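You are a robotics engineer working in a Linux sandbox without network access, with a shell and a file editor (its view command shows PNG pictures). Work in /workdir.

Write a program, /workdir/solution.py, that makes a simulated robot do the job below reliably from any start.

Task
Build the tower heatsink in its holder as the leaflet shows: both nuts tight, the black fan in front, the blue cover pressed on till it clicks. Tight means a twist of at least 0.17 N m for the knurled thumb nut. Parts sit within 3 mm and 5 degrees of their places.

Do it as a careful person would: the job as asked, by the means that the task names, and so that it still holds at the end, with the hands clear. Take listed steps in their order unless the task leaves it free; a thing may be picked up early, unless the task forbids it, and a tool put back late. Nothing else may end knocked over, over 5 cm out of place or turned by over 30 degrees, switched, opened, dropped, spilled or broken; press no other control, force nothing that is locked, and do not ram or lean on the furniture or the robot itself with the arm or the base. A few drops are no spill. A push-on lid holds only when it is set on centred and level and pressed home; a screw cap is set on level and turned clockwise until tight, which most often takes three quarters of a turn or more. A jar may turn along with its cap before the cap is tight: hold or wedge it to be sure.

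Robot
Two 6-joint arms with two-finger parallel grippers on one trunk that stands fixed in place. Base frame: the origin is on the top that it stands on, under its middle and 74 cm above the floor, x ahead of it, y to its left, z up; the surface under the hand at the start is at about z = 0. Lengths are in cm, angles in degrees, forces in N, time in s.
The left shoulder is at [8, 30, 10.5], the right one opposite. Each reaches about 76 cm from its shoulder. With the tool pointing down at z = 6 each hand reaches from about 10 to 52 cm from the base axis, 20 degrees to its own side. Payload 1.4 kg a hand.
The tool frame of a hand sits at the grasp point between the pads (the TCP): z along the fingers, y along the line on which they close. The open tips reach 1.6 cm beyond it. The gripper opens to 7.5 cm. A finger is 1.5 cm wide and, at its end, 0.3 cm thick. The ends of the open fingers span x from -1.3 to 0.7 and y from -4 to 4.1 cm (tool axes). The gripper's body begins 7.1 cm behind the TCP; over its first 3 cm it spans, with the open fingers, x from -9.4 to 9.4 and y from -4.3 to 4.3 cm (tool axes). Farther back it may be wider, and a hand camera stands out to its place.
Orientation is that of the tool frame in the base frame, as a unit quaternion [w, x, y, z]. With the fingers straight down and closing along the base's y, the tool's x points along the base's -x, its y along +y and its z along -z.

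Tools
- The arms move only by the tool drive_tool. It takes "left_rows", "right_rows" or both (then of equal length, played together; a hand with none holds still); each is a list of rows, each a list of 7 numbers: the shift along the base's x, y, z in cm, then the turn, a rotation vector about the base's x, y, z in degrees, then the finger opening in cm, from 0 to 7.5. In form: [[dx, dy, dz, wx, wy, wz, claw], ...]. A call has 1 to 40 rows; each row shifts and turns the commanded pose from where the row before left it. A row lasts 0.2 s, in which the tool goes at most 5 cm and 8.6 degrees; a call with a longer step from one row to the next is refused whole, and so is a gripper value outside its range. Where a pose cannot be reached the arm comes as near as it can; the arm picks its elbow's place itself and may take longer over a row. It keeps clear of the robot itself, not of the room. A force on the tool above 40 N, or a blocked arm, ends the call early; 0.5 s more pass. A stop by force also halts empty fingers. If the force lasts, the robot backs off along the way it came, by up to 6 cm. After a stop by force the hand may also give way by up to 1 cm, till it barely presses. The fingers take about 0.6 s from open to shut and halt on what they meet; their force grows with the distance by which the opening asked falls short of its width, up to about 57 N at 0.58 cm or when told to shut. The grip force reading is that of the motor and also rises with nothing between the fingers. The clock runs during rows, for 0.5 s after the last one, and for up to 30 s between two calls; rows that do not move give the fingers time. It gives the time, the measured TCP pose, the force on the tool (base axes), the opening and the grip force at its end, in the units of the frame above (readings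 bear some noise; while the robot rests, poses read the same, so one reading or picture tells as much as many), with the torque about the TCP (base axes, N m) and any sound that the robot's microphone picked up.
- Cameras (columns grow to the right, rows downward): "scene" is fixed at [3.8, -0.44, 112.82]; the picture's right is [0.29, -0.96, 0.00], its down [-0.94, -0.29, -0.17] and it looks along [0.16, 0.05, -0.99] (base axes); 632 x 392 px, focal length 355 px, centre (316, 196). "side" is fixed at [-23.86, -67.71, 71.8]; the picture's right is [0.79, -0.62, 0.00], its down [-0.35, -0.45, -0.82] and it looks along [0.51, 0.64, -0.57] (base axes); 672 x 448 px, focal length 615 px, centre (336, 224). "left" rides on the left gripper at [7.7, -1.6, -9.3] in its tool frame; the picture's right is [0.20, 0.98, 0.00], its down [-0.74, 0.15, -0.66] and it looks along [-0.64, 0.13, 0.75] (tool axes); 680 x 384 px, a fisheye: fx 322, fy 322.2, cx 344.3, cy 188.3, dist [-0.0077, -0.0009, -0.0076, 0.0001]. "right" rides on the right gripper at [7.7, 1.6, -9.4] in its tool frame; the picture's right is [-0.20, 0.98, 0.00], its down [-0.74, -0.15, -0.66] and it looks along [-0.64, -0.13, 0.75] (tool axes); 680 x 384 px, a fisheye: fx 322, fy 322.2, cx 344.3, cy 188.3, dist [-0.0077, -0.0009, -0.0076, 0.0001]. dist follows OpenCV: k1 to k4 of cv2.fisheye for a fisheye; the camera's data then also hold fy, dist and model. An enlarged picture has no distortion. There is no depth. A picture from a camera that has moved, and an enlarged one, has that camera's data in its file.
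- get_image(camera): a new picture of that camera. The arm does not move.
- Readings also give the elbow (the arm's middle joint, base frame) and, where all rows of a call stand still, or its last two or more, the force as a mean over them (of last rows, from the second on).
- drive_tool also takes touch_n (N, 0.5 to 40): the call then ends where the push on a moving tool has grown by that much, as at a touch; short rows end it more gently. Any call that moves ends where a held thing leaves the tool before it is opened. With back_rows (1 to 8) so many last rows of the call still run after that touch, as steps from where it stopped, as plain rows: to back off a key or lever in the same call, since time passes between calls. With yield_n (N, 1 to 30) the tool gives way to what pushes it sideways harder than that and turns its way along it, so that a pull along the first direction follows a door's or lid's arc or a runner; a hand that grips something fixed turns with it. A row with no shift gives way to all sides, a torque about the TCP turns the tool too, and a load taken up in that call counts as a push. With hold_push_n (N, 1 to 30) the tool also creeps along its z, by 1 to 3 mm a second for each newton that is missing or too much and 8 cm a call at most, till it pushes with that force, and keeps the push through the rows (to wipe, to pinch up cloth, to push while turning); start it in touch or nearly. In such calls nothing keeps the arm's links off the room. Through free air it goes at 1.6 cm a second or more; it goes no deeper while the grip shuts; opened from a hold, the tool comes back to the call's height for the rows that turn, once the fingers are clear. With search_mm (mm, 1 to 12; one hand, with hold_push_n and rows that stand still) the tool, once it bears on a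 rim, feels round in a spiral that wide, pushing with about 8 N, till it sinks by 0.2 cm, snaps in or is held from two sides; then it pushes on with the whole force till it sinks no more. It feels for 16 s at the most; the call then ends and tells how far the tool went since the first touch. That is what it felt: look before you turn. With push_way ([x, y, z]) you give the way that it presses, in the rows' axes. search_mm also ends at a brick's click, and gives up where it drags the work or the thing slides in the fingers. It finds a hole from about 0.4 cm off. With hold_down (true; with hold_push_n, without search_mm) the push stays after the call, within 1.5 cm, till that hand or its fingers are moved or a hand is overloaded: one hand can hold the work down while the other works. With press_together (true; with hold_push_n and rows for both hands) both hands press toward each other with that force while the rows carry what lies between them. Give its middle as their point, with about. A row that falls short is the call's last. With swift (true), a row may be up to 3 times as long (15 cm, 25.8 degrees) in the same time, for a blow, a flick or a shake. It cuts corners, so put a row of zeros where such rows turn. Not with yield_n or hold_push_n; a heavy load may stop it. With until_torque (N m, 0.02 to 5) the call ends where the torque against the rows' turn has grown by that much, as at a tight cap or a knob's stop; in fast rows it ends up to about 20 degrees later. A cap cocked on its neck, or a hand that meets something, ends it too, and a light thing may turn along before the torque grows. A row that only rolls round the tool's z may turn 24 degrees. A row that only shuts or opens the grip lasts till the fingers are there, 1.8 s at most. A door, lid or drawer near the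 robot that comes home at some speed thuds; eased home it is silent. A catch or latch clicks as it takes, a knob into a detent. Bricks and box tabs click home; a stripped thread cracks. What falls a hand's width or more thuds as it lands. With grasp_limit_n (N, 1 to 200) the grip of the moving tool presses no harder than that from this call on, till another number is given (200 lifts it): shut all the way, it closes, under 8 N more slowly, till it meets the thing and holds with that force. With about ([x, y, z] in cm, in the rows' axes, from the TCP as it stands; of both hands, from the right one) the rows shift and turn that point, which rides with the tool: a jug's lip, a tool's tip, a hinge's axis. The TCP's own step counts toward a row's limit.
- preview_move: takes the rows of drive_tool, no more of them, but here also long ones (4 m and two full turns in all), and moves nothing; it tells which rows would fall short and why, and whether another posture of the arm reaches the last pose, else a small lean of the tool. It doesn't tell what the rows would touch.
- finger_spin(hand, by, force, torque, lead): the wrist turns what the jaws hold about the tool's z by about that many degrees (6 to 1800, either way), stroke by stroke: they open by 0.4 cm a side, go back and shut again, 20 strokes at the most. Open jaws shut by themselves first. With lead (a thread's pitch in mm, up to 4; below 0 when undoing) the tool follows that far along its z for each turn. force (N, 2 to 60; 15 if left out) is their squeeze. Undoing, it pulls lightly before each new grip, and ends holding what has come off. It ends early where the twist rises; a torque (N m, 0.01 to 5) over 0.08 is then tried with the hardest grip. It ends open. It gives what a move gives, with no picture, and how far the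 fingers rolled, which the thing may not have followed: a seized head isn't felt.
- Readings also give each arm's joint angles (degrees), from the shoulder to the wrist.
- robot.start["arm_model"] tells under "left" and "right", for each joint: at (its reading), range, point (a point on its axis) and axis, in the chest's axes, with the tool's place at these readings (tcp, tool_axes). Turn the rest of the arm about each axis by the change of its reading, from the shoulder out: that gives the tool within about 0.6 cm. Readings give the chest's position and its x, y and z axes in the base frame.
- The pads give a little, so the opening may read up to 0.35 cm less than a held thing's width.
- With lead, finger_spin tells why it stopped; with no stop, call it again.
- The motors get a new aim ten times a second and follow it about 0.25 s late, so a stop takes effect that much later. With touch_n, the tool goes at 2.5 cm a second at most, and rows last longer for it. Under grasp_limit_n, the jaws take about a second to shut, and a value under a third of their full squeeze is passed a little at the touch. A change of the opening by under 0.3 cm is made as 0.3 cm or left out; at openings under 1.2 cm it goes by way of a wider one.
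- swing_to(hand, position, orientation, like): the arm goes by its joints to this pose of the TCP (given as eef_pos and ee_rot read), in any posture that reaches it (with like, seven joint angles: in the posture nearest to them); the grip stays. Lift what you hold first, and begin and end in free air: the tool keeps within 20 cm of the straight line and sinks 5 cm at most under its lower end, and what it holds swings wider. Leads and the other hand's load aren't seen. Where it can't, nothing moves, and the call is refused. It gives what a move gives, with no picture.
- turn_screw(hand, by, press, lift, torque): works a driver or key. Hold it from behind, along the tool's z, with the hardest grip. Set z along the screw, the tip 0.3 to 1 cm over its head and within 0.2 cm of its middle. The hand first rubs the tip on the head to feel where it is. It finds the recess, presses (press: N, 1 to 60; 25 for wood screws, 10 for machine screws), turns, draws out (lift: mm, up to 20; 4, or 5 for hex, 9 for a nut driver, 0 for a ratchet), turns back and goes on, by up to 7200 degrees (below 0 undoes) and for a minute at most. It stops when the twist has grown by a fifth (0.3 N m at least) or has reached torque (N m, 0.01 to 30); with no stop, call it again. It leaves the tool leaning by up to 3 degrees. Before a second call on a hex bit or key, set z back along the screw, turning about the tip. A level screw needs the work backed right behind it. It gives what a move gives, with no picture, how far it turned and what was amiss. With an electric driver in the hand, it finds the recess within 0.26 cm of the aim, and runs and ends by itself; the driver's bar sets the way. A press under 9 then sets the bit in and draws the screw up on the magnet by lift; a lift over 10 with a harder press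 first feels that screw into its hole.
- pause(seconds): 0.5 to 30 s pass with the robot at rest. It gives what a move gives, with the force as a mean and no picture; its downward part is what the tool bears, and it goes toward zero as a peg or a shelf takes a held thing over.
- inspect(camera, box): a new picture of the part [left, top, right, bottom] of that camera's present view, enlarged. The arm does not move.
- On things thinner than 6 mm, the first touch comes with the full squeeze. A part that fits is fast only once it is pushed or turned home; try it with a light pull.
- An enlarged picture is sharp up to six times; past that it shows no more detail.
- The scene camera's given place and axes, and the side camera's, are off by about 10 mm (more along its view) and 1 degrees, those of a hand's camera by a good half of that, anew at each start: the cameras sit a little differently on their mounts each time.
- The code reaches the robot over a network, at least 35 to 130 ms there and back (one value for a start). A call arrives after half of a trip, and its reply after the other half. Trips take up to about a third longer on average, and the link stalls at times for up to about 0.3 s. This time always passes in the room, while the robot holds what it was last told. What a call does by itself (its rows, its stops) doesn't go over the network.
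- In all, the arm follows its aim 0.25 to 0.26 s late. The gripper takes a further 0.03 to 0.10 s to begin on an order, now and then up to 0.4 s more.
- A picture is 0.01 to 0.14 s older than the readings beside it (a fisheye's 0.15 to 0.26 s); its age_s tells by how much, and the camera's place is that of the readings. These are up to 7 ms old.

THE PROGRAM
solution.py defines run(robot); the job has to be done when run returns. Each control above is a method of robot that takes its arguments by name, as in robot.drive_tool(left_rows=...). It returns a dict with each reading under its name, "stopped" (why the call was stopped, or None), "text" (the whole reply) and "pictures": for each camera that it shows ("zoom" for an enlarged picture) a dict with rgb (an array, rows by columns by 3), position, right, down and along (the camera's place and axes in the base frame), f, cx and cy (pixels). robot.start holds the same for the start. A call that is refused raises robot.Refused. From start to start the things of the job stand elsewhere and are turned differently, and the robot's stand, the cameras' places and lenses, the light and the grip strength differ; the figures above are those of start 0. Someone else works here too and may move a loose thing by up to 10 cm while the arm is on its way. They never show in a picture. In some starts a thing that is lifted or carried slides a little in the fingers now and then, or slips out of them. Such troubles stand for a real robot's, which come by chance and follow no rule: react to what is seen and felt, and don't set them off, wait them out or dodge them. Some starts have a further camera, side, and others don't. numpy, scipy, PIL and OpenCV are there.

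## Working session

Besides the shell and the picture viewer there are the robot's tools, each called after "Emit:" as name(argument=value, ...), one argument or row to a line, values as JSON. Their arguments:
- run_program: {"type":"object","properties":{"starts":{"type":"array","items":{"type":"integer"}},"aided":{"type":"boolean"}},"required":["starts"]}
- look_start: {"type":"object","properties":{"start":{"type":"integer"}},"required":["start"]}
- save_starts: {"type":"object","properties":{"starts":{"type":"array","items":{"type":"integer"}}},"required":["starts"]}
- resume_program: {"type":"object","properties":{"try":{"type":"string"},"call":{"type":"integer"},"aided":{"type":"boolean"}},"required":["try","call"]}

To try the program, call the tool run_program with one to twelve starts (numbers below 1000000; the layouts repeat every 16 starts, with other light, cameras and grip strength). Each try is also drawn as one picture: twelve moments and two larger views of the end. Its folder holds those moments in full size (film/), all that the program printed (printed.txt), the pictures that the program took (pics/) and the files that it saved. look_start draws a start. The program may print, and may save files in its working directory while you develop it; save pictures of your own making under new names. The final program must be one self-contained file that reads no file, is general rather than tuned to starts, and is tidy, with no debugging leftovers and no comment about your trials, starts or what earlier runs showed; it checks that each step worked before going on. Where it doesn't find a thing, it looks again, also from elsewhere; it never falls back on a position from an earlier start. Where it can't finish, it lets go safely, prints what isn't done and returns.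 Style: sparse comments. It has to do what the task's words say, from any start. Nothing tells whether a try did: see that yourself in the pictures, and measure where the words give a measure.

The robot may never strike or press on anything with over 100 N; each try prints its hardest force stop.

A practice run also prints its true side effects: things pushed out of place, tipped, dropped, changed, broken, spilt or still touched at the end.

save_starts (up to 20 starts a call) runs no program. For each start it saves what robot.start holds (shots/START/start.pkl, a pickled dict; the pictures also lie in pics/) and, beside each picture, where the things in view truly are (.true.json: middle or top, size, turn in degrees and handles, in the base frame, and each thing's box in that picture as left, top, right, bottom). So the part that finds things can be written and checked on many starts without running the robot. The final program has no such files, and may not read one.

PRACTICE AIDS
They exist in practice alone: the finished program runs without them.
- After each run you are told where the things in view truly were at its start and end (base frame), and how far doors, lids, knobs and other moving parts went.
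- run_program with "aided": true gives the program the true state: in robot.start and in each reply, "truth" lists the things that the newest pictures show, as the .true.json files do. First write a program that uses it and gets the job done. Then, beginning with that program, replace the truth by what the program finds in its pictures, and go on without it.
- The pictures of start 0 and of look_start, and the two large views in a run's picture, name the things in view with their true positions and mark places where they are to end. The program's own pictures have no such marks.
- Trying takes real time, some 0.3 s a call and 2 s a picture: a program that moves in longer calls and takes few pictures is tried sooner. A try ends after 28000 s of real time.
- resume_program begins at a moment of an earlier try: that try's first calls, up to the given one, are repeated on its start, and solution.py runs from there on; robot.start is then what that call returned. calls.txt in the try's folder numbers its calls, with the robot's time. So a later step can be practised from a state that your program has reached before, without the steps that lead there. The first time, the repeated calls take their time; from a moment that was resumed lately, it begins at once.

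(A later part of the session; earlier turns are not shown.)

```bash
cd /workdir; cat src/g_find.py src/h_bench.py
```

```text
# ---------------------------------------------------------------- finding things

# Colours as (log red/green, log blue/green).
HUES = dict(grey=(-0.03, 0), yellow=(0, -0.5), brown=(0.24, -0.35), copper=(0.5, -0.45), blue=(-0.5, 0.6))


class Kind:
    """How a thing looks: its shape, its colour, points that show this colour, and the turn after which it repeats."""

    def __init__(self, shape, colour, patch, period, count=1, least=0.5):
        self.shape, self.colour, self.period, self.count, self.least = SHAPES[shape], colour, period, count, least
        self.patch = patch = patch.reshape(-1, 3)
        self.yaws = np.arange(0, period, 8) if period > 0 else np.arange(period, 1 - period, 3)
        low, high = self.shape.low - [0.5, 0.5, 0], self.shape.high + [0.5, 0.5, 0]
        ring = lattice((low[0], high[0]), (low[1], high[1]), (0, patch[:, 2].max()), 7)
        ring = ring[((ring == low) | (ring == high))[:, :2].any(1)]
        self.ring = ring[self.shape.distance(ring, 9) < 1.5]


FAN_BODY = lattice((-1.5, 0.4), (-3.5, 3.5), (0.5, 7.5), 4)
KINDS = {
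    "holder": Kind("holder", "yellow", lattice((-5.5, 7), (-6.5, 6.5), PLATE, 7), -12),
    "leaflet": Kind("leaflet", "white", lattice(0, (-20, 20), (1, 18), 8) @ [X, Y, (0.5, 0, 1)], -6, least=0.35),
    "carton": Kind("carton", "gold", lattice((-16, 16), (-8, 8), 9, 7), -3, 2, least=0.15),
    "rack": Kind("rack", "black", lattice((-5.6, 5.6), (-4.7, 4.7), RACK_PLATE, 7), -12, least=0.42),
    "cover": Kind("cover", "blue", lattice((-2, 2), (-3.2, 3.2), 1.4), 180),
    "base": Kind("base", "copper", lattice((-2.3, 2.3), (-1.4, 1.4), 1.0), 180),
    "nut": Kind("nut", "gold", lattice((-0.6, 0.6), (-0.6, 0.6), NUT_H, 4), 1, 2),
    "pack": Kind("pack", "grey", lattice((-2.2, 2.2), (-3.6, 3.6), PACK_H, 6), 180, 4),
    "bar": Kind("bar", "grey", lattice((-4.8, 4.8), (-1, 1), 0.9, 6), 180),
    "black fan": Kind("fan", "black", FAN_BODY, 360, least=0.42),
    "white fan": Kind("fan", "white", FAN_BODY, 360),
    "pipe": Kind("pipe", "copper", lattice(0, 0, (4.5, 11), 12)[:, None] + [LEG_Y * Y, -LEG_Y * Y], -3, 0),
}


def chroma(rgb):
    logs = np.log(cv2.GaussianBlur(rgb.astype(np.float32), (0, 0), 1) + 10)
    return logs[..., ::2] - logs[..., 1:2]


def table_hue(view):
    values = view.sample(chroma(view.rgb), view.project(lattice((10, 45), (-35, 35), 0, 60)))
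    counts, a, b = np.histogram2d(*values.T, 30, [(-2, 1), (-2, 1)])
    i, j = np.unravel_index(counts.argmax(), counts.shape)
    return np.median(values[norm(values - (a[i], b[j])) < 0.25], 0)


def paint(view, colour, table):
    """For each pixel, whether it has the colour."""
    if not view.paints:
        nearest = norm(chroma(view.rgb)[:, :, None] - np.float32([table, *HUES.values()])).argmin(2)
        maps = {name: nearest == k for k, name in enumerate(("table", *HUES))}
        green = view.rgb[..., 1]
        level = np.median(green[maps["table"]]) if maps["table"].mean() > 0.03 else 130
        maps["black"] = (maps["grey"] | (green < 0.22 * level)) & (green < 0.55 * level)
        maps["white"] = maps["grey"] & (green > 0.6 * level)
        maps["copper"] |= maps["brown"] | (view.rgb.min(2) > 215) & (green > 245)
        maps["gold"] = maps["yellow"] | maps["copper"]
        view.paints = {name: (m & view.rgb.any(2)).astype(np.float32) for name, m in maps.items()}
    return view.paints[colour]


def from_above(views, low, high, grain=0.11):
    """Joins views from one camera into one that looks straight down on a part of the table."""
    eye = views[0].camera.T[:3, 3]
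    x, y = np.meshgrid(*(np.arange(b - grain / 2, a, -grain) for a, b in zip(low, high)), indexing="ij")
    rgb, best = np.zeros(x.shape + (3,), np.float32), np.zeros(x.shape)
    for view in views:
        u = view.project(np.dstack([x, y, 0 * x]))
        inside, colours = view.inside(u, 1), view.sample(view.rgb, u).astype(np.float32)
        shared = inside & (best > 0)
        if shared.sum() > 500:
            colours *= np.median((rgb[shared] + 1) / (colours[shared] + 1), 0)
        merit = inside * (np.minimum(u, view.size - u).min(-1) + 1) * view.f[0] ** 4
        rgb[merit > best] = colours[merit > best]
        best = np.maximum(best, merit)
    cy, cx = (np.array(high) - eye[:2]) / grain
    return View(dict(rgb=np.clip(rgb, 0, 255).astype(np.uint8), position=eye, right=-Y, down=-X, along=-Z,
                     f=eye[2] / grain, cx=cx, cy=cy))


def showing(view, P, others):
    """Which of these points the view shows."""
    eye, seen = view.camera.T[:3, 3], view.inside(view.project(P))
    for shape, T in [(b.shape, b.T) for b in others] + [(s, view.camera.T @ T) for s, T in view.screens]:
        seen &= ~shape.hides(carry(inv(T), eye), carry(inv(T), P))
    return seen


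def likeness(view, kind, T, shifts, table, blur=1, others=()):
    """How well colour and edges match a thing at pose T, for each shift."""
    body, colours = Body(kind.shape, T), paint(view, kind.colour, table)
    trace = Trace(view, body, others)
    patch, ring = carry(T, kind.patch), carry(T, kind.ring)
    eye = carry(inv(T), view.camera.T[:3, 3])
    ring = ring[showing(view, ring, others) & ~kind.shape.hides(eye, eye + 1.5 * (kind.ring - eye), 0.15)]
    patch = patch[showing(view, patch, others)]
    if min(len(trace.P), len(patch), len(ring)) < 6:
        return np.zeros(len(shifts)), np.zeros(len(shifts))
    inner, outer = (view.sample(colours, view.project(P + shifts[:, None])).mean(1) for P in (patch, ring))
    some = slice(None, None, len(trace.P) // 120 + 1)
    c = view.contrast(view.project(trace.world[some] + shifts[:, None]), trace.normal[some], blur)
    return inner - outer, (c ** 2 / (c ** 2 + 20 ** 2)) @ trace.weight[some] / trace.weight[some].sum()


def disc(radius, step):
    span = np.arange(-(radius // step), radius // step + 1) * step
    return np.array([(a, b, 0) for a in span for b in span if a * a + b * b <= radius ** 2])


def hunt(view, kind, T, radius, table, yaws=None, others=()):
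    """Bodies that stand within radius of T and match the picture, with their scores; the best first."""
    pixels = view.pixels(T[:3, 3])
    step = max(2.5 / pixels, radius / 11)
    shifts, blur = disc(radius, step), int(np.clip(0.5 * step * pixels, 1, 6))
    yaws = kind.yaws if yaws is None else np.array(yaws)
    scores = np.array([sum(likeness(view, kind, T @ flat(0, 0, 0, yaw), shifts, table, blur, others)) for yaw in yaws])
    found, best = [], scores.max()
    while len(found) < 4 and scores.max() > max(0.5, best - 0.25):
        k, i = np.unravel_index(scores.argmax(), scores.shape)
        scores[np.ix_(abs(wrap(yaws - yaws[k], max(kind.period, 180))) < 20, norm(shifts - shifts[i]) < 1 + step)] = 0
        found.append(Body(kind.shape, pose(shifts[i]) @ T @ flat(0, 0, 0, yaws[k]), ON_TABLE))
    doubt, view.camera.doubt = view.camera.doubt, None
    for body in found:
        fit([view], [body], 1.5 * step + 0.15, others)
        colour = likeness(view, kind, body.T, np.zeros((1, 3)), table, 1, others)[0][0]
        body.score = np.sqrt(max(colour, 0) * agreement([view], body, others))
    view.camera.doubt = doubt
    return sorted(found, key=lambda b: -b.score)


def search(view, kind, low, high, table, known=(), count=1):
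    """The best matches of a kind between two corners of the table, apart from the things already known."""
    middle, size = kind.patch.mean(0), np.sort(np.ptp(kind.patch, axis=0))[1:]
    x, y = np.meshgrid(*(np.arange(a, b, 0.3) for a, b in zip(low, high)), indexing="ij")
    P = np.dstack([x, y, 0 * x + middle[2]])
    colours = view.sample(paint(view, kind.colour, table), view.project(P))
    eye = view.camera.T[:3, 3]
    for body in known:
        rays = eye + 1.3 * (P[colours > 0] - eye)
        colours[colours > 0] *= ~body.shape.hides(carry(inv(body.T), eye), carry(inv(body.T), rays), 0.3)
    core, rim = (cv2.GaussianBlur(colours, (0, 0), k * np.sqrt(size.prod())) for k in (0.85, 2.5))
    heat, found = core - rim, []
    for _ in range(count + 9):
        at = np.unravel_index(heat.argmax(), heat.shape)
        if heat[at] < 0.1 or sum(b.score > kind.least + 0.15 for b in found) >= count:
            break
        heat[np.hypot(x - x[at], y - y[at]) < 0.35 * size.max() + 1.2] = 0
        T = flat(x[at] - middle[0] * (kind.period < 0), y[at])
        found += [b for b in hunt(view, kind, T, 0.35 * size.max() + 1.2, table, others=known)[:1]
                  if not known or showing(view, carry(b.T, kind.patch), known).mean() > 0.45]
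        found.sort(key=lambda b: -b.score)
        found = [b for k, b in enumerate(found) if not any(overlap(b, c) for c in [*found[:k], *known])]
    return [b for b in found[:count] if b.score > kind.least]


def overlap(a, b):
    return any((p.shape.distance(carry(inv(p.T) @ q.T, 0.8 * q.shape.skin + [0, 0, 0.05]), 1) < 0).any()
               for p, q in ((a, b), (b, a)))

# ---------------------------------------------------------------- the bench and what stands on it

PARKED = np.r_[-90.0, FOLDED, 90, 0]
BENCH = (3, -70), (74, 58)
FIXTURES = ("holder", "leaflet", "carton", "rack")
SURE = 0.1
SEEN_FROM_AFAR = spread((0.6, 0.6, 0, 0, 0, 2))


def make_robot_stand():
    s = Shape(2.0)
    s.rod((0, 0, 0), (0, 0, 3.3), 5.3)
    s.rod((0, 0, 3), (0, 0, 8), 3.8)
    s.rod((0, 0, 5), (-16, 0, 58), 2.6)
    for side in SIDES:
        s.box((2.3, 9.5), (side * 20, side * 40), (0, 1.2))
        s.rod((6, side * 30, 0), (6, side * 30, 14), 5.5)
    return s.done()


class Bench:
    """Knows where things are, and finds them again."""

    def __init__(self, robot):
        self.robot = robot
        self.top = Body(make_block((-60, 90), (-90, 90), (-9, -0.5)), np.eye(4))
        self.things, self.built, self.walls = [], [], [self.top]
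        self.stand = Body(make_robot_stand(), np.eye(4))
        self.arms = self.left, self.right = [Arm(robot, side, self.obstacles) for side in ("left", "right")]
        self.left.other, self.right.other = self.right, self.left
        self.scene_fix, self.table = np.eye(4), None

    def obstacles(self):
        return [*self.things, *self.built, *self.walls, self.stand]

    def named(self, name):
        return [b for b in self.things if b.name == name]

    def add(self, name, body, doubt=SEEN_FROM_AFAR):
        body.name = name
        body.expect(body.T, doubt)
        self.things.append(body)
        return body

    def park(self, arm):
        """Tells whether the arm had to move."""
        out = norm(arm.q - PARKED) > 10
        if out:
            arm.swing(PARKED)
        return out

    def overview(self, low=BENCH[0], high=BENCH[1]):
        wide = View(self.robot.get_image(camera="scene")["pictures"]["scene"])
        views = [wide]
        spans = [np.linspace(a, b, 2 * int((b - a) / 45 + 1) + 1)[1::2] for a, b in zip(low, high)]
        for x, y in itertools.product(*spans):
            middle = carry(inv(self.scene_fix), (x, y, 0))
            half = np.minimum(wide.pixels(middle) * 26 * wide.size / wide.size[1], wide.size / 2)
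            u = np.clip(wide.project(middle), half, wide.size - half)
            box = [int(v) for v in (*(u - half), *(u + half))]
            views.append(View(self.robot.inspect(camera="scene", box=box)["pictures"]["zoom"]))
        view = from_above(views, np.subtract(low, 6), np.add(high, 6))
        view.camera.expect(self.scene_fix @ view.told)
        return view

    def survey(self):
        for arm in self.arms:
            arm.line(tool_at(arm.T[:3, 3] + [-1, 0, 8], yaw_of(arm.T @ tool_at((0, 0, 0))), 22), 2)
            folded = np.r_[arm.q[0], PARKED[1:]]
            if arm.follow(np.vstack([arm.between(arm.aim, folded, 3.8), arm.between(folded, PARKED, 3.8)])):
                raise Trouble(f"the {arm.side} arm can't get out of the view")
        view = self.overview()
        self.table = table_hue(view)
        for name, kind in KINDS.items():
            for body in search(view, kind, *BENCH, self.table, self.things, kind.count) if kind.count else ():
                note('survey', name, body.score)
                if name in FIXTURES or body.score > kind.least + SURE:
                    self.add(name, body, ON_TABLE)
        if not (self.named("holder") and self.named("rack")):
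            raise Trouble("the holder or the rack isn't in sight")
        view.camera.expect(view.told, spread((0.3, 0.3, 2, 0.7, 0.7, 0.1)))
        fit([view], self.things, 0.5)
        self.scene_fix = view.camera.T @ inv(view.told)
        for body in self.things:
            body.expect(body.T, SEEN_FROM_AFAR)
        (self.holder,) = self.named("holder")
        self.holder.expect(self.holder.T)
        self.things.remove(self.holder)
        self.built.append(self.holder)
        back = flat(self.holder.T[0, 3], 0)
        self.walls += [Body(make_block(x, (-90, 90), z), back) for x, z in (((34.5, 60), (0, 90)), ((19, 60), (39, 90)))]
        for rack in self.named("rack"):
            for x in (-RACK_PITCH, 0, RACK_PITCH):
                self.add("pipe", Body(SHAPES["pipe"], rack.T @ pose((x, 0, RACK_PLATE))))

    def viewpoints(self, arm, target, distance, yaws, pitches, lowest=15):
        """Tool poses from which the arm's camera looks at a point, with their postures and how free these are."""
        bearing = np.degrees(np.arctan2(*(target - arm.chain.points[0])[1::-1]))
        T = np.array([tool_at(target, bearing + yaw, pitch) for yaw in yaws for pitch in pitches])
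        T = T @ pose(-arm.mount[:3, 3] - distance * arm.mount[:3, 2])
        T[:, 2, 3] = np.maximum(T[:, 2, 3], lowest)
        q, room = arm.solve(T)
        free = np.minimum(arm.clearance(q), room / 2)
        return T[free > 2.5], q[free > 2.5]

    def calibrate(self, arm):
        """Teaches an arm its errors from views of the holder that differ as much as they can."""
        mounted, good, target = arm.fit_mount(), 0, carry(self.holder.T, (0, 0, 1))
        q = np.vstack([self.viewpoints(arm, target, far, range(-60, 61, 15), range(-15, 40, 10))[1] for far in (22, 30)])
        apart = np.full(len(q), np.inf)
        for k in range(min(len(q), 10)):
            goal = q[apart.argmax() if k else norm(q - q.mean(0)).argmin()]
            apart = np.minimum(apart, norm(q - goal))
            arm.swing(goal)
            mounted = mounted or arm.fit_mount()
            good += mounted and self.fix(arm, arm.look()) > 0.3
            if good == 5:
                return
        if good < 3:
            raise Trouble(f"the {arm.side} camera doesn't make out the holder")

    def fix(self, arm, views):
        """Places a hand's camera by the holder and what is built in it; returns the agreement."""
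        camera = views[0].camera
        A = lever(self.holder.T[:3, 3] - camera.T[:3, 3])[:3]
        blur = np.sqrt(np.trace(A @ camera.doubt @ A.T))
        if blur > 0.45:
            found = hunt(views[0], KINDS["holder"], self.holder.T, 2 * blur + 1, self.table)
            if not found:
                snap('nofix', views, self.built)
                return 0.0
            camera.T = self.holder.T @ inv(found[0].T) @ camera.T
            fit(views, self.built, 1.0, self.things)
        fit(views, self.built, 0.3, self.things)
        share = agreement(views, self.holder, self.built + self.things)
        note('fix', arm.side, blur, share, gap(camera.T, camera.prior))
        snap('fix', views, self.built)
        if share > 0.3:
            arm.learn(camera)
            self.stand.T = pose([*self.right.errors[9:11], 0])
        return share

    def find(self, name):
        """Looks for one more thing of a kind: from above, then all over the bench with the hands' cameras."""
        kind, known = KINDS[name], self.things + self.built

        def views():
            yield self.overview(), *BENCH
            if any([self.park(arm) for arm in self.arms]):
                yield self.overview(), *BENCH
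            for arm, rows in ((self.right, (-35, -15)), (self.left, (25, 5))):
                for point in [np.array([x, y, 0]) for y in rows for x in (52, 33, 14)]:
                    q = self.viewpoints(arm, point, 30, range(-45, 46, 15), range(-20, 41, 10))[1]
                    if len(q):
                        self.park(arm.other)
                        arm.swing(q[norm(q - q.mean(0)).argmin()])
                        yield arm.look()[0], point[:2] - 16, point[:2] + 16

        found = []
        for view, low, high in views():
            found += search(view, kind, low, high, self.table, known)
            note('find', name, *[(b.score, b.T[:2, 3]) for b in found])
            if found and found[-1].score > kind.least + SURE:
                break
        if not found:
            raise Lost(f"the {name} is nowhere to be seen")
        return max(found, key=lambda b: b.score)

    def find_again(self, body):
        self.things.remove(body)
        T = self.find(body.name).T
        self.add(body.name, body).expect(T, SEEN_FROM_AFAR)

    def around(self, body, reach=22):
        return [b for b in self.things + self.built if b is not body and norm(b.T[:3, 3] - body.T[:3, 3]) < reach]

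    def study(self, arm, body):
        """Measures a loose thing from where the hand stands; tells whether it is there."""
        views, kind, others = arm.look(), KINDS[body.name], self.around(body)
        found = hunt(views[0], kind, body.T, 1.6, self.table, (-8, 0, 8)[kind.period == 1:], others)[:1]
        score = found[0].score if found else 0
        if kind.count and score < 0.7:
            found = [b for b in hunt(views[0], kind, body.T, 11, self.table, None, others)
                     if b.score > max(score + 0.05, 0.5) and not any(overlap(b, c) for c in others)] or found
        note('study', body.name, score, *[x for b in found for x in (b.score, gap(b.T, body.T))])
        if not found or found[0].score < 0.42:
            snap('lost', views, [body], others)
            return False
        T = found[0].T
        if kind.period == 1:
            T[:3, :3] = body.T[:3, :3]
        if norm(gap(T, body.T) * [1, 1, 1, 0, 0, 0.2]) > 2:
            body.expect(T, ON_TABLE)
        body.T = T
        fit(views, [body], 0.3, others)
        arm.learn(views[0].camera)
        body.expect(arm.T @ arm.mount @ inv(views[0].camera.T) @ body.T, body.doubt)
        snap('study', views, [body], others)
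        body.expect(flat(*body.T[:2, 3], body.prior[2, 3], yaw_of(body.T)), SEEN_FROM_AFAR)
        return True
```

```bash
cd /workdir; cat src/i_hands.py
```

```text
# ---------------------------------------------------------------- taking and setting down

FIRM, SLID = (0.12, 0.07, 0.12, 0.6, 0.8, 0.7), (0.3, 0.12, 0.3, 2, 5, 2)
# How far a part may move in its place.
PLAY = {"base": (0.04, 0.04, 0.01, 0.1, 0.1, 0.6), "pipe": (0.03, 0.03, 0.02, 0.5, 0.8, 0.4),
        "bar": (0.06, 0.06, 0.02, 0.3, 0.2, 0.8), "nut": (0.06, 0.06, 0.05, 1, 1, 1),
        "pack": (0.08, 0.08, 0.04, 0.3, 0.3, 0.7), "black fan": (0.1, 0.1, 0.05, 0.5, 0.5, 1),
        "white fan": (0.1, 0.1, 0.05, 0.5, 0.5, 1), "cover": (0.1, 0.1, 0.1, 1, 1, 1)}


class Grasp:
    """Where the finger tips go in a part's frame, how wide the part is there, and how the fingers come to it."""

    def __init__(self, tips, yaw, pitch, width, opening, come, merit=1.0):
        T = tool_at((0, 0, 0), yaw, pitch)
        corners = carry(T, [(FINGER[0, k], 0, TIP) for k in (1, 2)])
        self.T = pose(tips - np.r_[corners[:, :2].mean(0), corners[:, 2].min()]) @ T
        self.before = pose(come) @ self.T
        self.yaw, self.pitch, self.width, self.opening, self.merit = yaw, pitch, width, opening, merit
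        self.span, self.shut = (0, 0), self

    def askew(self, angle):
        """This grasp with the hand turned against the part, which comes into line as the fingers shut."""
        other, middle = copy.copy(self), self.T[:3, 3]
        turn = flat(*middle, angle) @ pose(-middle)
        other.T, other.before = turn @ self.T, turn @ self.before
        other.opening, other.merit = min(self.opening + 0.05 * abs(angle), OPEN), self.merit * (0.7 - 0.01 * abs(angle))
        return other


def leaning(tips, yaw, pitches, width, opening, come, merit=1.0):
    """Grasps that differ in pitch; the first is the best."""
    return [Grasp(tips, yaw, pitch, width, opening, come, merit - 0.005 * abs(pitch - pitches[0])) for pitch in pitches]


def any_lean(tips, yaw, width, opening, height, merit=1.0):
    return leaning(tips, yaw, (20, *range(-20, 20, 5), *range(25, 51, 5)), width, opening, height * Z, merit)


def shifted(tips, way, *details):
    """Grasps at the middle of two faces, and less good ones to both sides of it."""
    return [g for k in (0, -1, 1) for g in any_lean(np.add(tips, k * way), *details, 1 - 0.3 * abs(k))]


CARRYING = {
    "base": shifted((0, 0, 0.2), 1.5 * X, 0, 3.58, 5.4, 2.5) + any_lean((0, 0, 0.5), 90, 5.2, 5.9, 3.4, 0.8),
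    "bar": shifted((0, 0, 0.2), 3 * X, 0, 2.8, 4.6, 2.6) + any_lean((0, 0, 0.95), 90, 4.4, 6, 2, 0.7),
    "nut": any_lean((0, 0, 0.2), 0, 2 * NUT_R, 3.8, 2.2),
    "pack": shifted((0, 0, 0.3), 2 * Y, 90, 5.2, 7, 2.7),
    "cover": shifted((0, 0, 0.2), 1.8 * Y, 90, 4.8, 6.6, 2.3),
}
CARRYING["black fan"] = CARRYING["white fan"] = [
    g for yaw in (90, -90) for g in shifted((-0.6, 0, 5.6), 1.8 * Y, yaw, 2.51, 4.4, 3.5)]
ASKEW = {name: [g.askew(side * angle) for g in grasps for side in SIDES for angle in (10, 20, 30, 40)
                if g.width / np.cos(np.radians(angle)) + 3 * np.tan(np.radians(angle)) < 7.2]
         for name, grasps in CARRYING.items() if name != "nut"}
LIFT = {name: 5 if name == "pipe" else 3.5 for name in PLAY}


def turns_of(body):
    period = KINDS[body.name].period
    return [flat(0, 0, 0, yaw) for yaw in np.arange(0, 360, 20 if period == 1 else period if period > 0 else 360)]


class Hands(Bench):
    def freedom(self, arm, body, places, grasps):
        """For each place of a body and each grasp: above 0 where the arm can come to it and lift it."""
        T, before = (np.reshape([[place @ getattr(g, key) for g in grasps] for place in places], (-1, 4, 4))
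                     for key in ("T", "before"))
        q, room = arm.solve(T)
        free, openings = np.minimum(room - ROOM, 12) / 12, np.tile([g.opening for g in grasps], len(places))
        for opening, poses in itertools.product(set(openings), (T, before, raised(T, LIFT[body.name]))):
            ok = (free > 0) & (openings == opening)
            if ok.any():
                q[ok], room = arm.solve(poses[ok], q[ok])
                clear = arm.clearance(q[ok], opening, [body, self.top], other=False)
                free[ok] = np.min([free[ok], (room - ROOM) / 12, clear - 0.25], 0)
        return np.maximum(free.reshape(len(places), -1), 0) * [g.merit for g in grasps]

    def options(self, arm, body, grasps):
        """Ways to take a body where it stands, as (freedom, arm, grasp, pose of the body); the best first."""
        places = [body.T @ turn for turn in turns_of(body)]
        free = self.freedom(arm, body, places, grasps)
        return sorted(((free[i, k], arm, grasps[k], places[i]) for i, k in np.argwhere(free)), key=lambda o: -o[0])

    def spots(self, body, away):
        """Free places on the table that lie at least so far away from the holder, the handier ones first."""
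        P = lattice((14, 44), (-42, 30), 0.3, 23)
        P = P[norm(P - self.holder.T[:3, 3]) > away]
        size = norm(body.shape.frame[:, :2]).max()
        room = np.min([b.shape.distance(carry(inv(b.T), P), 12) for b in self.obstacles()
                       if b not in (body, self.top)], 0) - size
        order = np.argsort(norm(P - (24, -2, 0)) - 4 * np.minimum(room, 4))
        return P[order][room[order] > 1.2] * [1, 1, 0]

    def best_spot(self, body, carrier, grasp, arm, grasps, away):
        """Where a carrier can best leave a body for the arm to take it, with the merit of that place."""
        best, turns = (0, None), turns_of(body)[::3 if body.name == "nut" else 1]
        for k, some in enumerate(np.array_split(self.spots(body, away)[:96], 12)):
            places = np.reshape([flat(*p, yaw) for p in some for yaw in range(0, 360, 30)], (-1, 4, 4))
            free = self.freedom(carrier, body, places, [grasp])[:, 0] / grasp.merit
            places, free = places[free > 0], free[free > 0]
            if len(places):
                then = np.max([self.freedom(arm, body, places @ turn, grasps).max(1) for turn in turns], 0)
                merit = np.minimum(then, free + 0.2) + free / (20 + k)
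                best = max(best, (merit.max(), places[merit.argmax()]), key=lambda b: b[0])
            if best[0] > 0.6:
                break
        return best

    def relay(self, body, arm, grasps, away=0):
        """Moves a body to where the arm can take it with one of the grasps, or at least to a handier place."""
        ways = [o for a in self.arms for o in self.options(a, body, CARRYING[body.name])]
        if max([o[0] for o in ways], default=0) < 0.3:
            ways += [o for a in self.arms for o in self.options(a, body, ASKEW.get(body.name, CARRYING[body.name]))]
        kinds, plans = {}, []
        for way in sorted(ways, key=lambda o: -o[0]):
            kinds.setdefault((way[1], way[2].yaw, way[2].pitch // 20), way)
        for free, carrier, grasp, place in list(kinds.values())[:5]:
            merit, spot = self.best_spot(body, carrier, grasp.shut, arm, grasps, away)
            plans += [(merit * free, carrier, grasp, place, spot)] * int(merit > 0)
            if merit > 0.4:
                break
        if not plans:
            raise Trouble(f"no hand can take the {body.name}")
        merit, carrier, grasp, place, spot = max(plans, key=lambda p: p[0])
        note('relay', body.name, carrier.side, merit, spot[:2, 3], yaw_of(spot), grasp is grasp.shut, grasp.yaw, grasp.pitch)
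        if self.pick(carrier, body, grasp, place):
            self.set_down(carrier, spot)

    def set_down(self, arm, T):
        arm.go(raised(T, 2.5) @ inv(arm.grip), 0.3)
        self.lower(arm, T, beyond=1.0, within=0.8)
        body = self.let_go(arm)
        self.add(body.name, body).expect(flat(*body.T[:2, 3], 0, yaw_of(body.T)), SEEN_FROM_AFAR)
        self.study(arm, body)

    def fetch(self, body, arm, grasps):
        for _ in range(6):
            ways = self.options(arm, body, grasps)
            if not ways:
                self.relay(body, arm, grasps)
            elif self.pick(arm, body, *ways[0][2:]):
                return
        raise Trouble(f"the {body.name} can't be taken")

    def back_off(self, arm, T):
        """A pose behind T from which the camera has a wider view of what the hand would hold at T."""
        back = -(T @ arm.mount)[:3, 2]
        poses = np.array([pose(a * back + b * Z) @ T for a, b in ((7, 3), (5, 4), (3, 5), (2, 3), (0, 3), (0, 0))])
        q, room = arm.solve(poses)
        return poses[np.minimum(np.minimum(arm.clearance(q), room - ROOM), 2).argmax()]

    def pick(self, arm, body, grasp, place):
        """Tells whether the body hangs in the fingers."""
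        body.expect(place, body.doubt)
        self.park(arm.other)
        arm.go(self.back_off(arm, place @ grasp.before), 1)
        arm.jaws(grasp.opening)
        for step in range(4):
            place = body.T
            if step:
                arm.go(place @ grasp.before, 0.2)
            if not self.study(arm, body):
                if step:
                    arm.go(self.back_off(arm, place @ grasp.before), 1)
                if not (step and self.study(arm, body)):
                    self.find_again(body)
                return False
            if self.freedom(arm, body, [body.T], [grasp]).max() == 0:
                return False
            if step and norm(gap(body.T, place)[:3]) < 0.5:
                break
        if not self.take(arm, body, grasp):
            return False
        self.things.remove(body)
        body.home = body.T
        arm.line(raised(body.T @ grasp.T, LIFT[body.name]), 0.8)
        self.check_grip(arm, arm.look())
        if body.name != "pipe" and grasp is grasp.shut and norm(gap(arm.grip, inv(grasp.T))[:3]) > 0.6:
            self.set_down(arm, body.home)
        return arm.held is body

    def take(self, arm, body, grasp):
        T = body.T @ grasp.T
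        arm.settle(body.T @ grasp.before, 0.15)
        arm.line(T, 0.5, touch_n=12)
        arm.settle(T, 0.2, 2)
        note('grasp miss', gap(T, arm.T))
        arm.jaws(0)
        note('width', arm.opening, grasp.width)
        if not -0.6 < arm.opening - grasp.width < (0.25 if grasp is grasp.shut else 1.6):
            arm.jaws(grasp.opening)
            arm.line(body.T @ grasp.before)
            return False
        arm.held, arm.grasp, arm.grip = body, grasp.shut, inv(grasp.shut.T) @ grasp.T @ inv(arm.T) @ body.T
        arm.grip[1, 3] = inv(grasp.shut.T)[1, 3]
        arm.first_grip = arm.grip
        return True

    def check_grip(self, arm, views):
        """Measures how the held body sits in the fingers."""
        body, camera, others = arm.held, views[0].camera, self.around(arm.held)
        tool = camera.T @ inv(arm.mount)
        doubt, camera.doubt = camera.doubt, None
        body.expect(tool @ arm.first_grip, spread(FIRM, tool) * (4 if body.name == "pipe" else 1))
        fit(views, [body], 0.2, others)
        firm, arm.grip = agreement(views, body, others), inv(tool) @ body.T
        body.expect(raised(tool @ arm.first_grip, -0.3), spread(SLID, tool) + spread((0, 0, 0.7, 0, 0, 0)))
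        slid = fit_widely(views, body, body, others)
        note('grip', body.name, firm, gap(arm.grip, arm.first_grip), slid, gap(inv(tool) @ body.T, arm.first_grip))
        if slid > max(firm + 0.08, 0.3):
            note('SLID')
            arm.grip = arm.first_grip = inv(tool) @ body.T
        camera.doubt, body.T = doubt, tool @ arm.grip
        snap('grip', views, [body], others)
        for view in views:
            view.screens = [*view.screens[:1], (body.shape, inv(camera.T) @ body.T)]

    def sight(self, arm, focus):
        views = arm.look()
        arm.zoom(views, focus)
        self.check_grip(arm, views)
        return self.fix(arm, views)

    def bring_watcher(self, arm, target):
        found = [self.viewpoints(arm.other, target, far, range(-45, 46, 15), range(0, 61, 10)) for far in (21, 25)]
        T, q = (np.concatenate(part) for part in zip(*found))
        if not len(q):
            raise Trouble(f"the {arm.other.side} camera finds no place to watch from")
        aim = (T @ arm.other.mount)[:, :3, 2]
        best = norm(aim - unit([0.6, -1, -0.35])).argmin()
        note('watchers', len(q), aim[best])
        arm.other.jaws(OPEN)
        arm.other.swing(q[best])

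    def watch(self, arm, focus):
        """Measures with the other hand's camera where the held body is."""
        views, body = arm.other.look(), arm.held
        arm.other.zoom(views, focus)
        camera = views[0].camera
        for view in views:
            view.screens = [*view.screens, (make_fingers(round(arm.opening, 1)), inv(camera.T) @ arm.T)]
        body.expect(arm.load, spread((0.25, 0.25, 0.25, 1, 1, 1)))
        self.things.append(body)
        self.fix(arm.other, views)
        self.things.remove(body)
        doubt, camera.doubt = camera.doubt, None
        fit_widely(views[1:], body, body, self.built)
        camera.doubt = doubt
        fit(views, [*self.built, body], 0.1, self.things)
        share = agreement(views, body, self.built)
        note('watch', share, gap(body.T, body.prior), np.sqrt(np.diag(body.rest)))
        snap('watch', views, [*self.built, body])
        arm.grip = inv(arm.T) @ body.T
        return share

    def align(self, arm, goal, height, focus, within=0.1):
        """Brings the held body over its goal, by sight; goal gives a pose by the newest measures."""
        for _ in range(3):
            arm.settle(raised(goal(), height) @ inv(arm.grip), within, 3)
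            share = self.sight(arm, focus)
            miss = gap(raised(goal(), height), arm.load)
            note('align', share, miss, truly(self, arm.held))
            if max(norm(miss[:2]), norm(miss[3:]) / 8) < within + 0.15:
                break

    def feed(self, arm, goal, mouth, focus):
        """Feels the held body past the rim that it meets at the height mouth over its goal."""
        for _ in range(4):
            self.align(arm, goal, mouth + 0.5, focus)
            T, shift = goal(), np.array([0, 0, mouth - 0.5])
            arm.alight(raised(T, mouth + 0.2), 0.08)
            for k in range(9):
                arm.line(pose(shift) @ T @ inv(arm.grip), 0.15)
                miss = gap(arm.load, T)
                note('feed', shift, miss - [0, 0, mouth, 0, 0, 0], arm.force)
                if miss[2] < mouth - 0.22:
                    return
                probe = 0.07 * np.sqrt(k) * np.array([np.cos(2.4 * k), np.sin(2.4 * k)])
                shift[:2] = np.clip(shift[:2] + probe - miss[:2], -0.6, 0.6)
            arm.line(raised(T, mouth + 0.5) @ inv(arm.grip), 0.3)
        raise Trouble(f"the {arm.held.name} doesn't go in")

    def lower(self, arm, T, force=8, beyond=0.4, within=0.3):
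        """Lowers the held body till it bears on its place."""
        for k in range(5):
            stopped = arm.line(raised(T, -beyond) @ inv(arm.grip), 0.3, touch_n=force + 2 * k)
            miss = gap(arm.load, T)
            note('lower', bool(stopped), miss, arm.force)
            if miss[2] < within:
                return
            arm.line(raised(T, miss[2] + 0.3) @ inv(arm.grip), 0.3)
            self.check_grip(arm, arm.look())
            arm.settle(raised(T, gap(arm.load, T)[2]) @ inv(arm.grip), 0.07, 2)
        raise Trouble(f"the {arm.held.name} sticks on its way down")

    def let_go(self, arm):
        body, grasp = arm.held, arm.grasp
        body.expect(arm.load)
        arm.held = None
        arm.jaws(grasp.opening)
        arm.line(body.T @ grasp.before @ inv(grasp.T) @ inv(body.T) @ arm.T, 0.8)
        return body

    def seated(self, arm, body, T):
        """Looks whether a part that was let go in the holder is in its place; else it is left as it was seen."""
        views = arm.look()
        body.expect(T, spread((0.2, 0.2, 0.3, 2, 2, 2)))
        arm.zoom(views, body.corners())
        fit(views, [*self.built, body], 0.3, self.things)
        share, miss = agreement(views, body, self.built), gap(body.T, T)
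        note('seated', body.name, share, miss, truly(self, body))
        snap('seated', views, [*self.built, body])
        least = 0.45 if body.name == "pipe" else 0.33
        if share > least and norm(miss[:2]) < 0.33 and abs(miss[2]) < 0.25 and norm(miss[3:]) < 5:
            return True
        views[0].camera.doubt = None
        body.expect(raised(T, 0.5), spread((0.4, 0.4, 0.8, 4, 4, 4)))
        body.score = fit_widely(views, body, body, self.built)
        note('unseated', body.name, body.score, gap(body.T, T), truly(self, body))
        snap('unseated', views, [*self.built, body])
        return False
```

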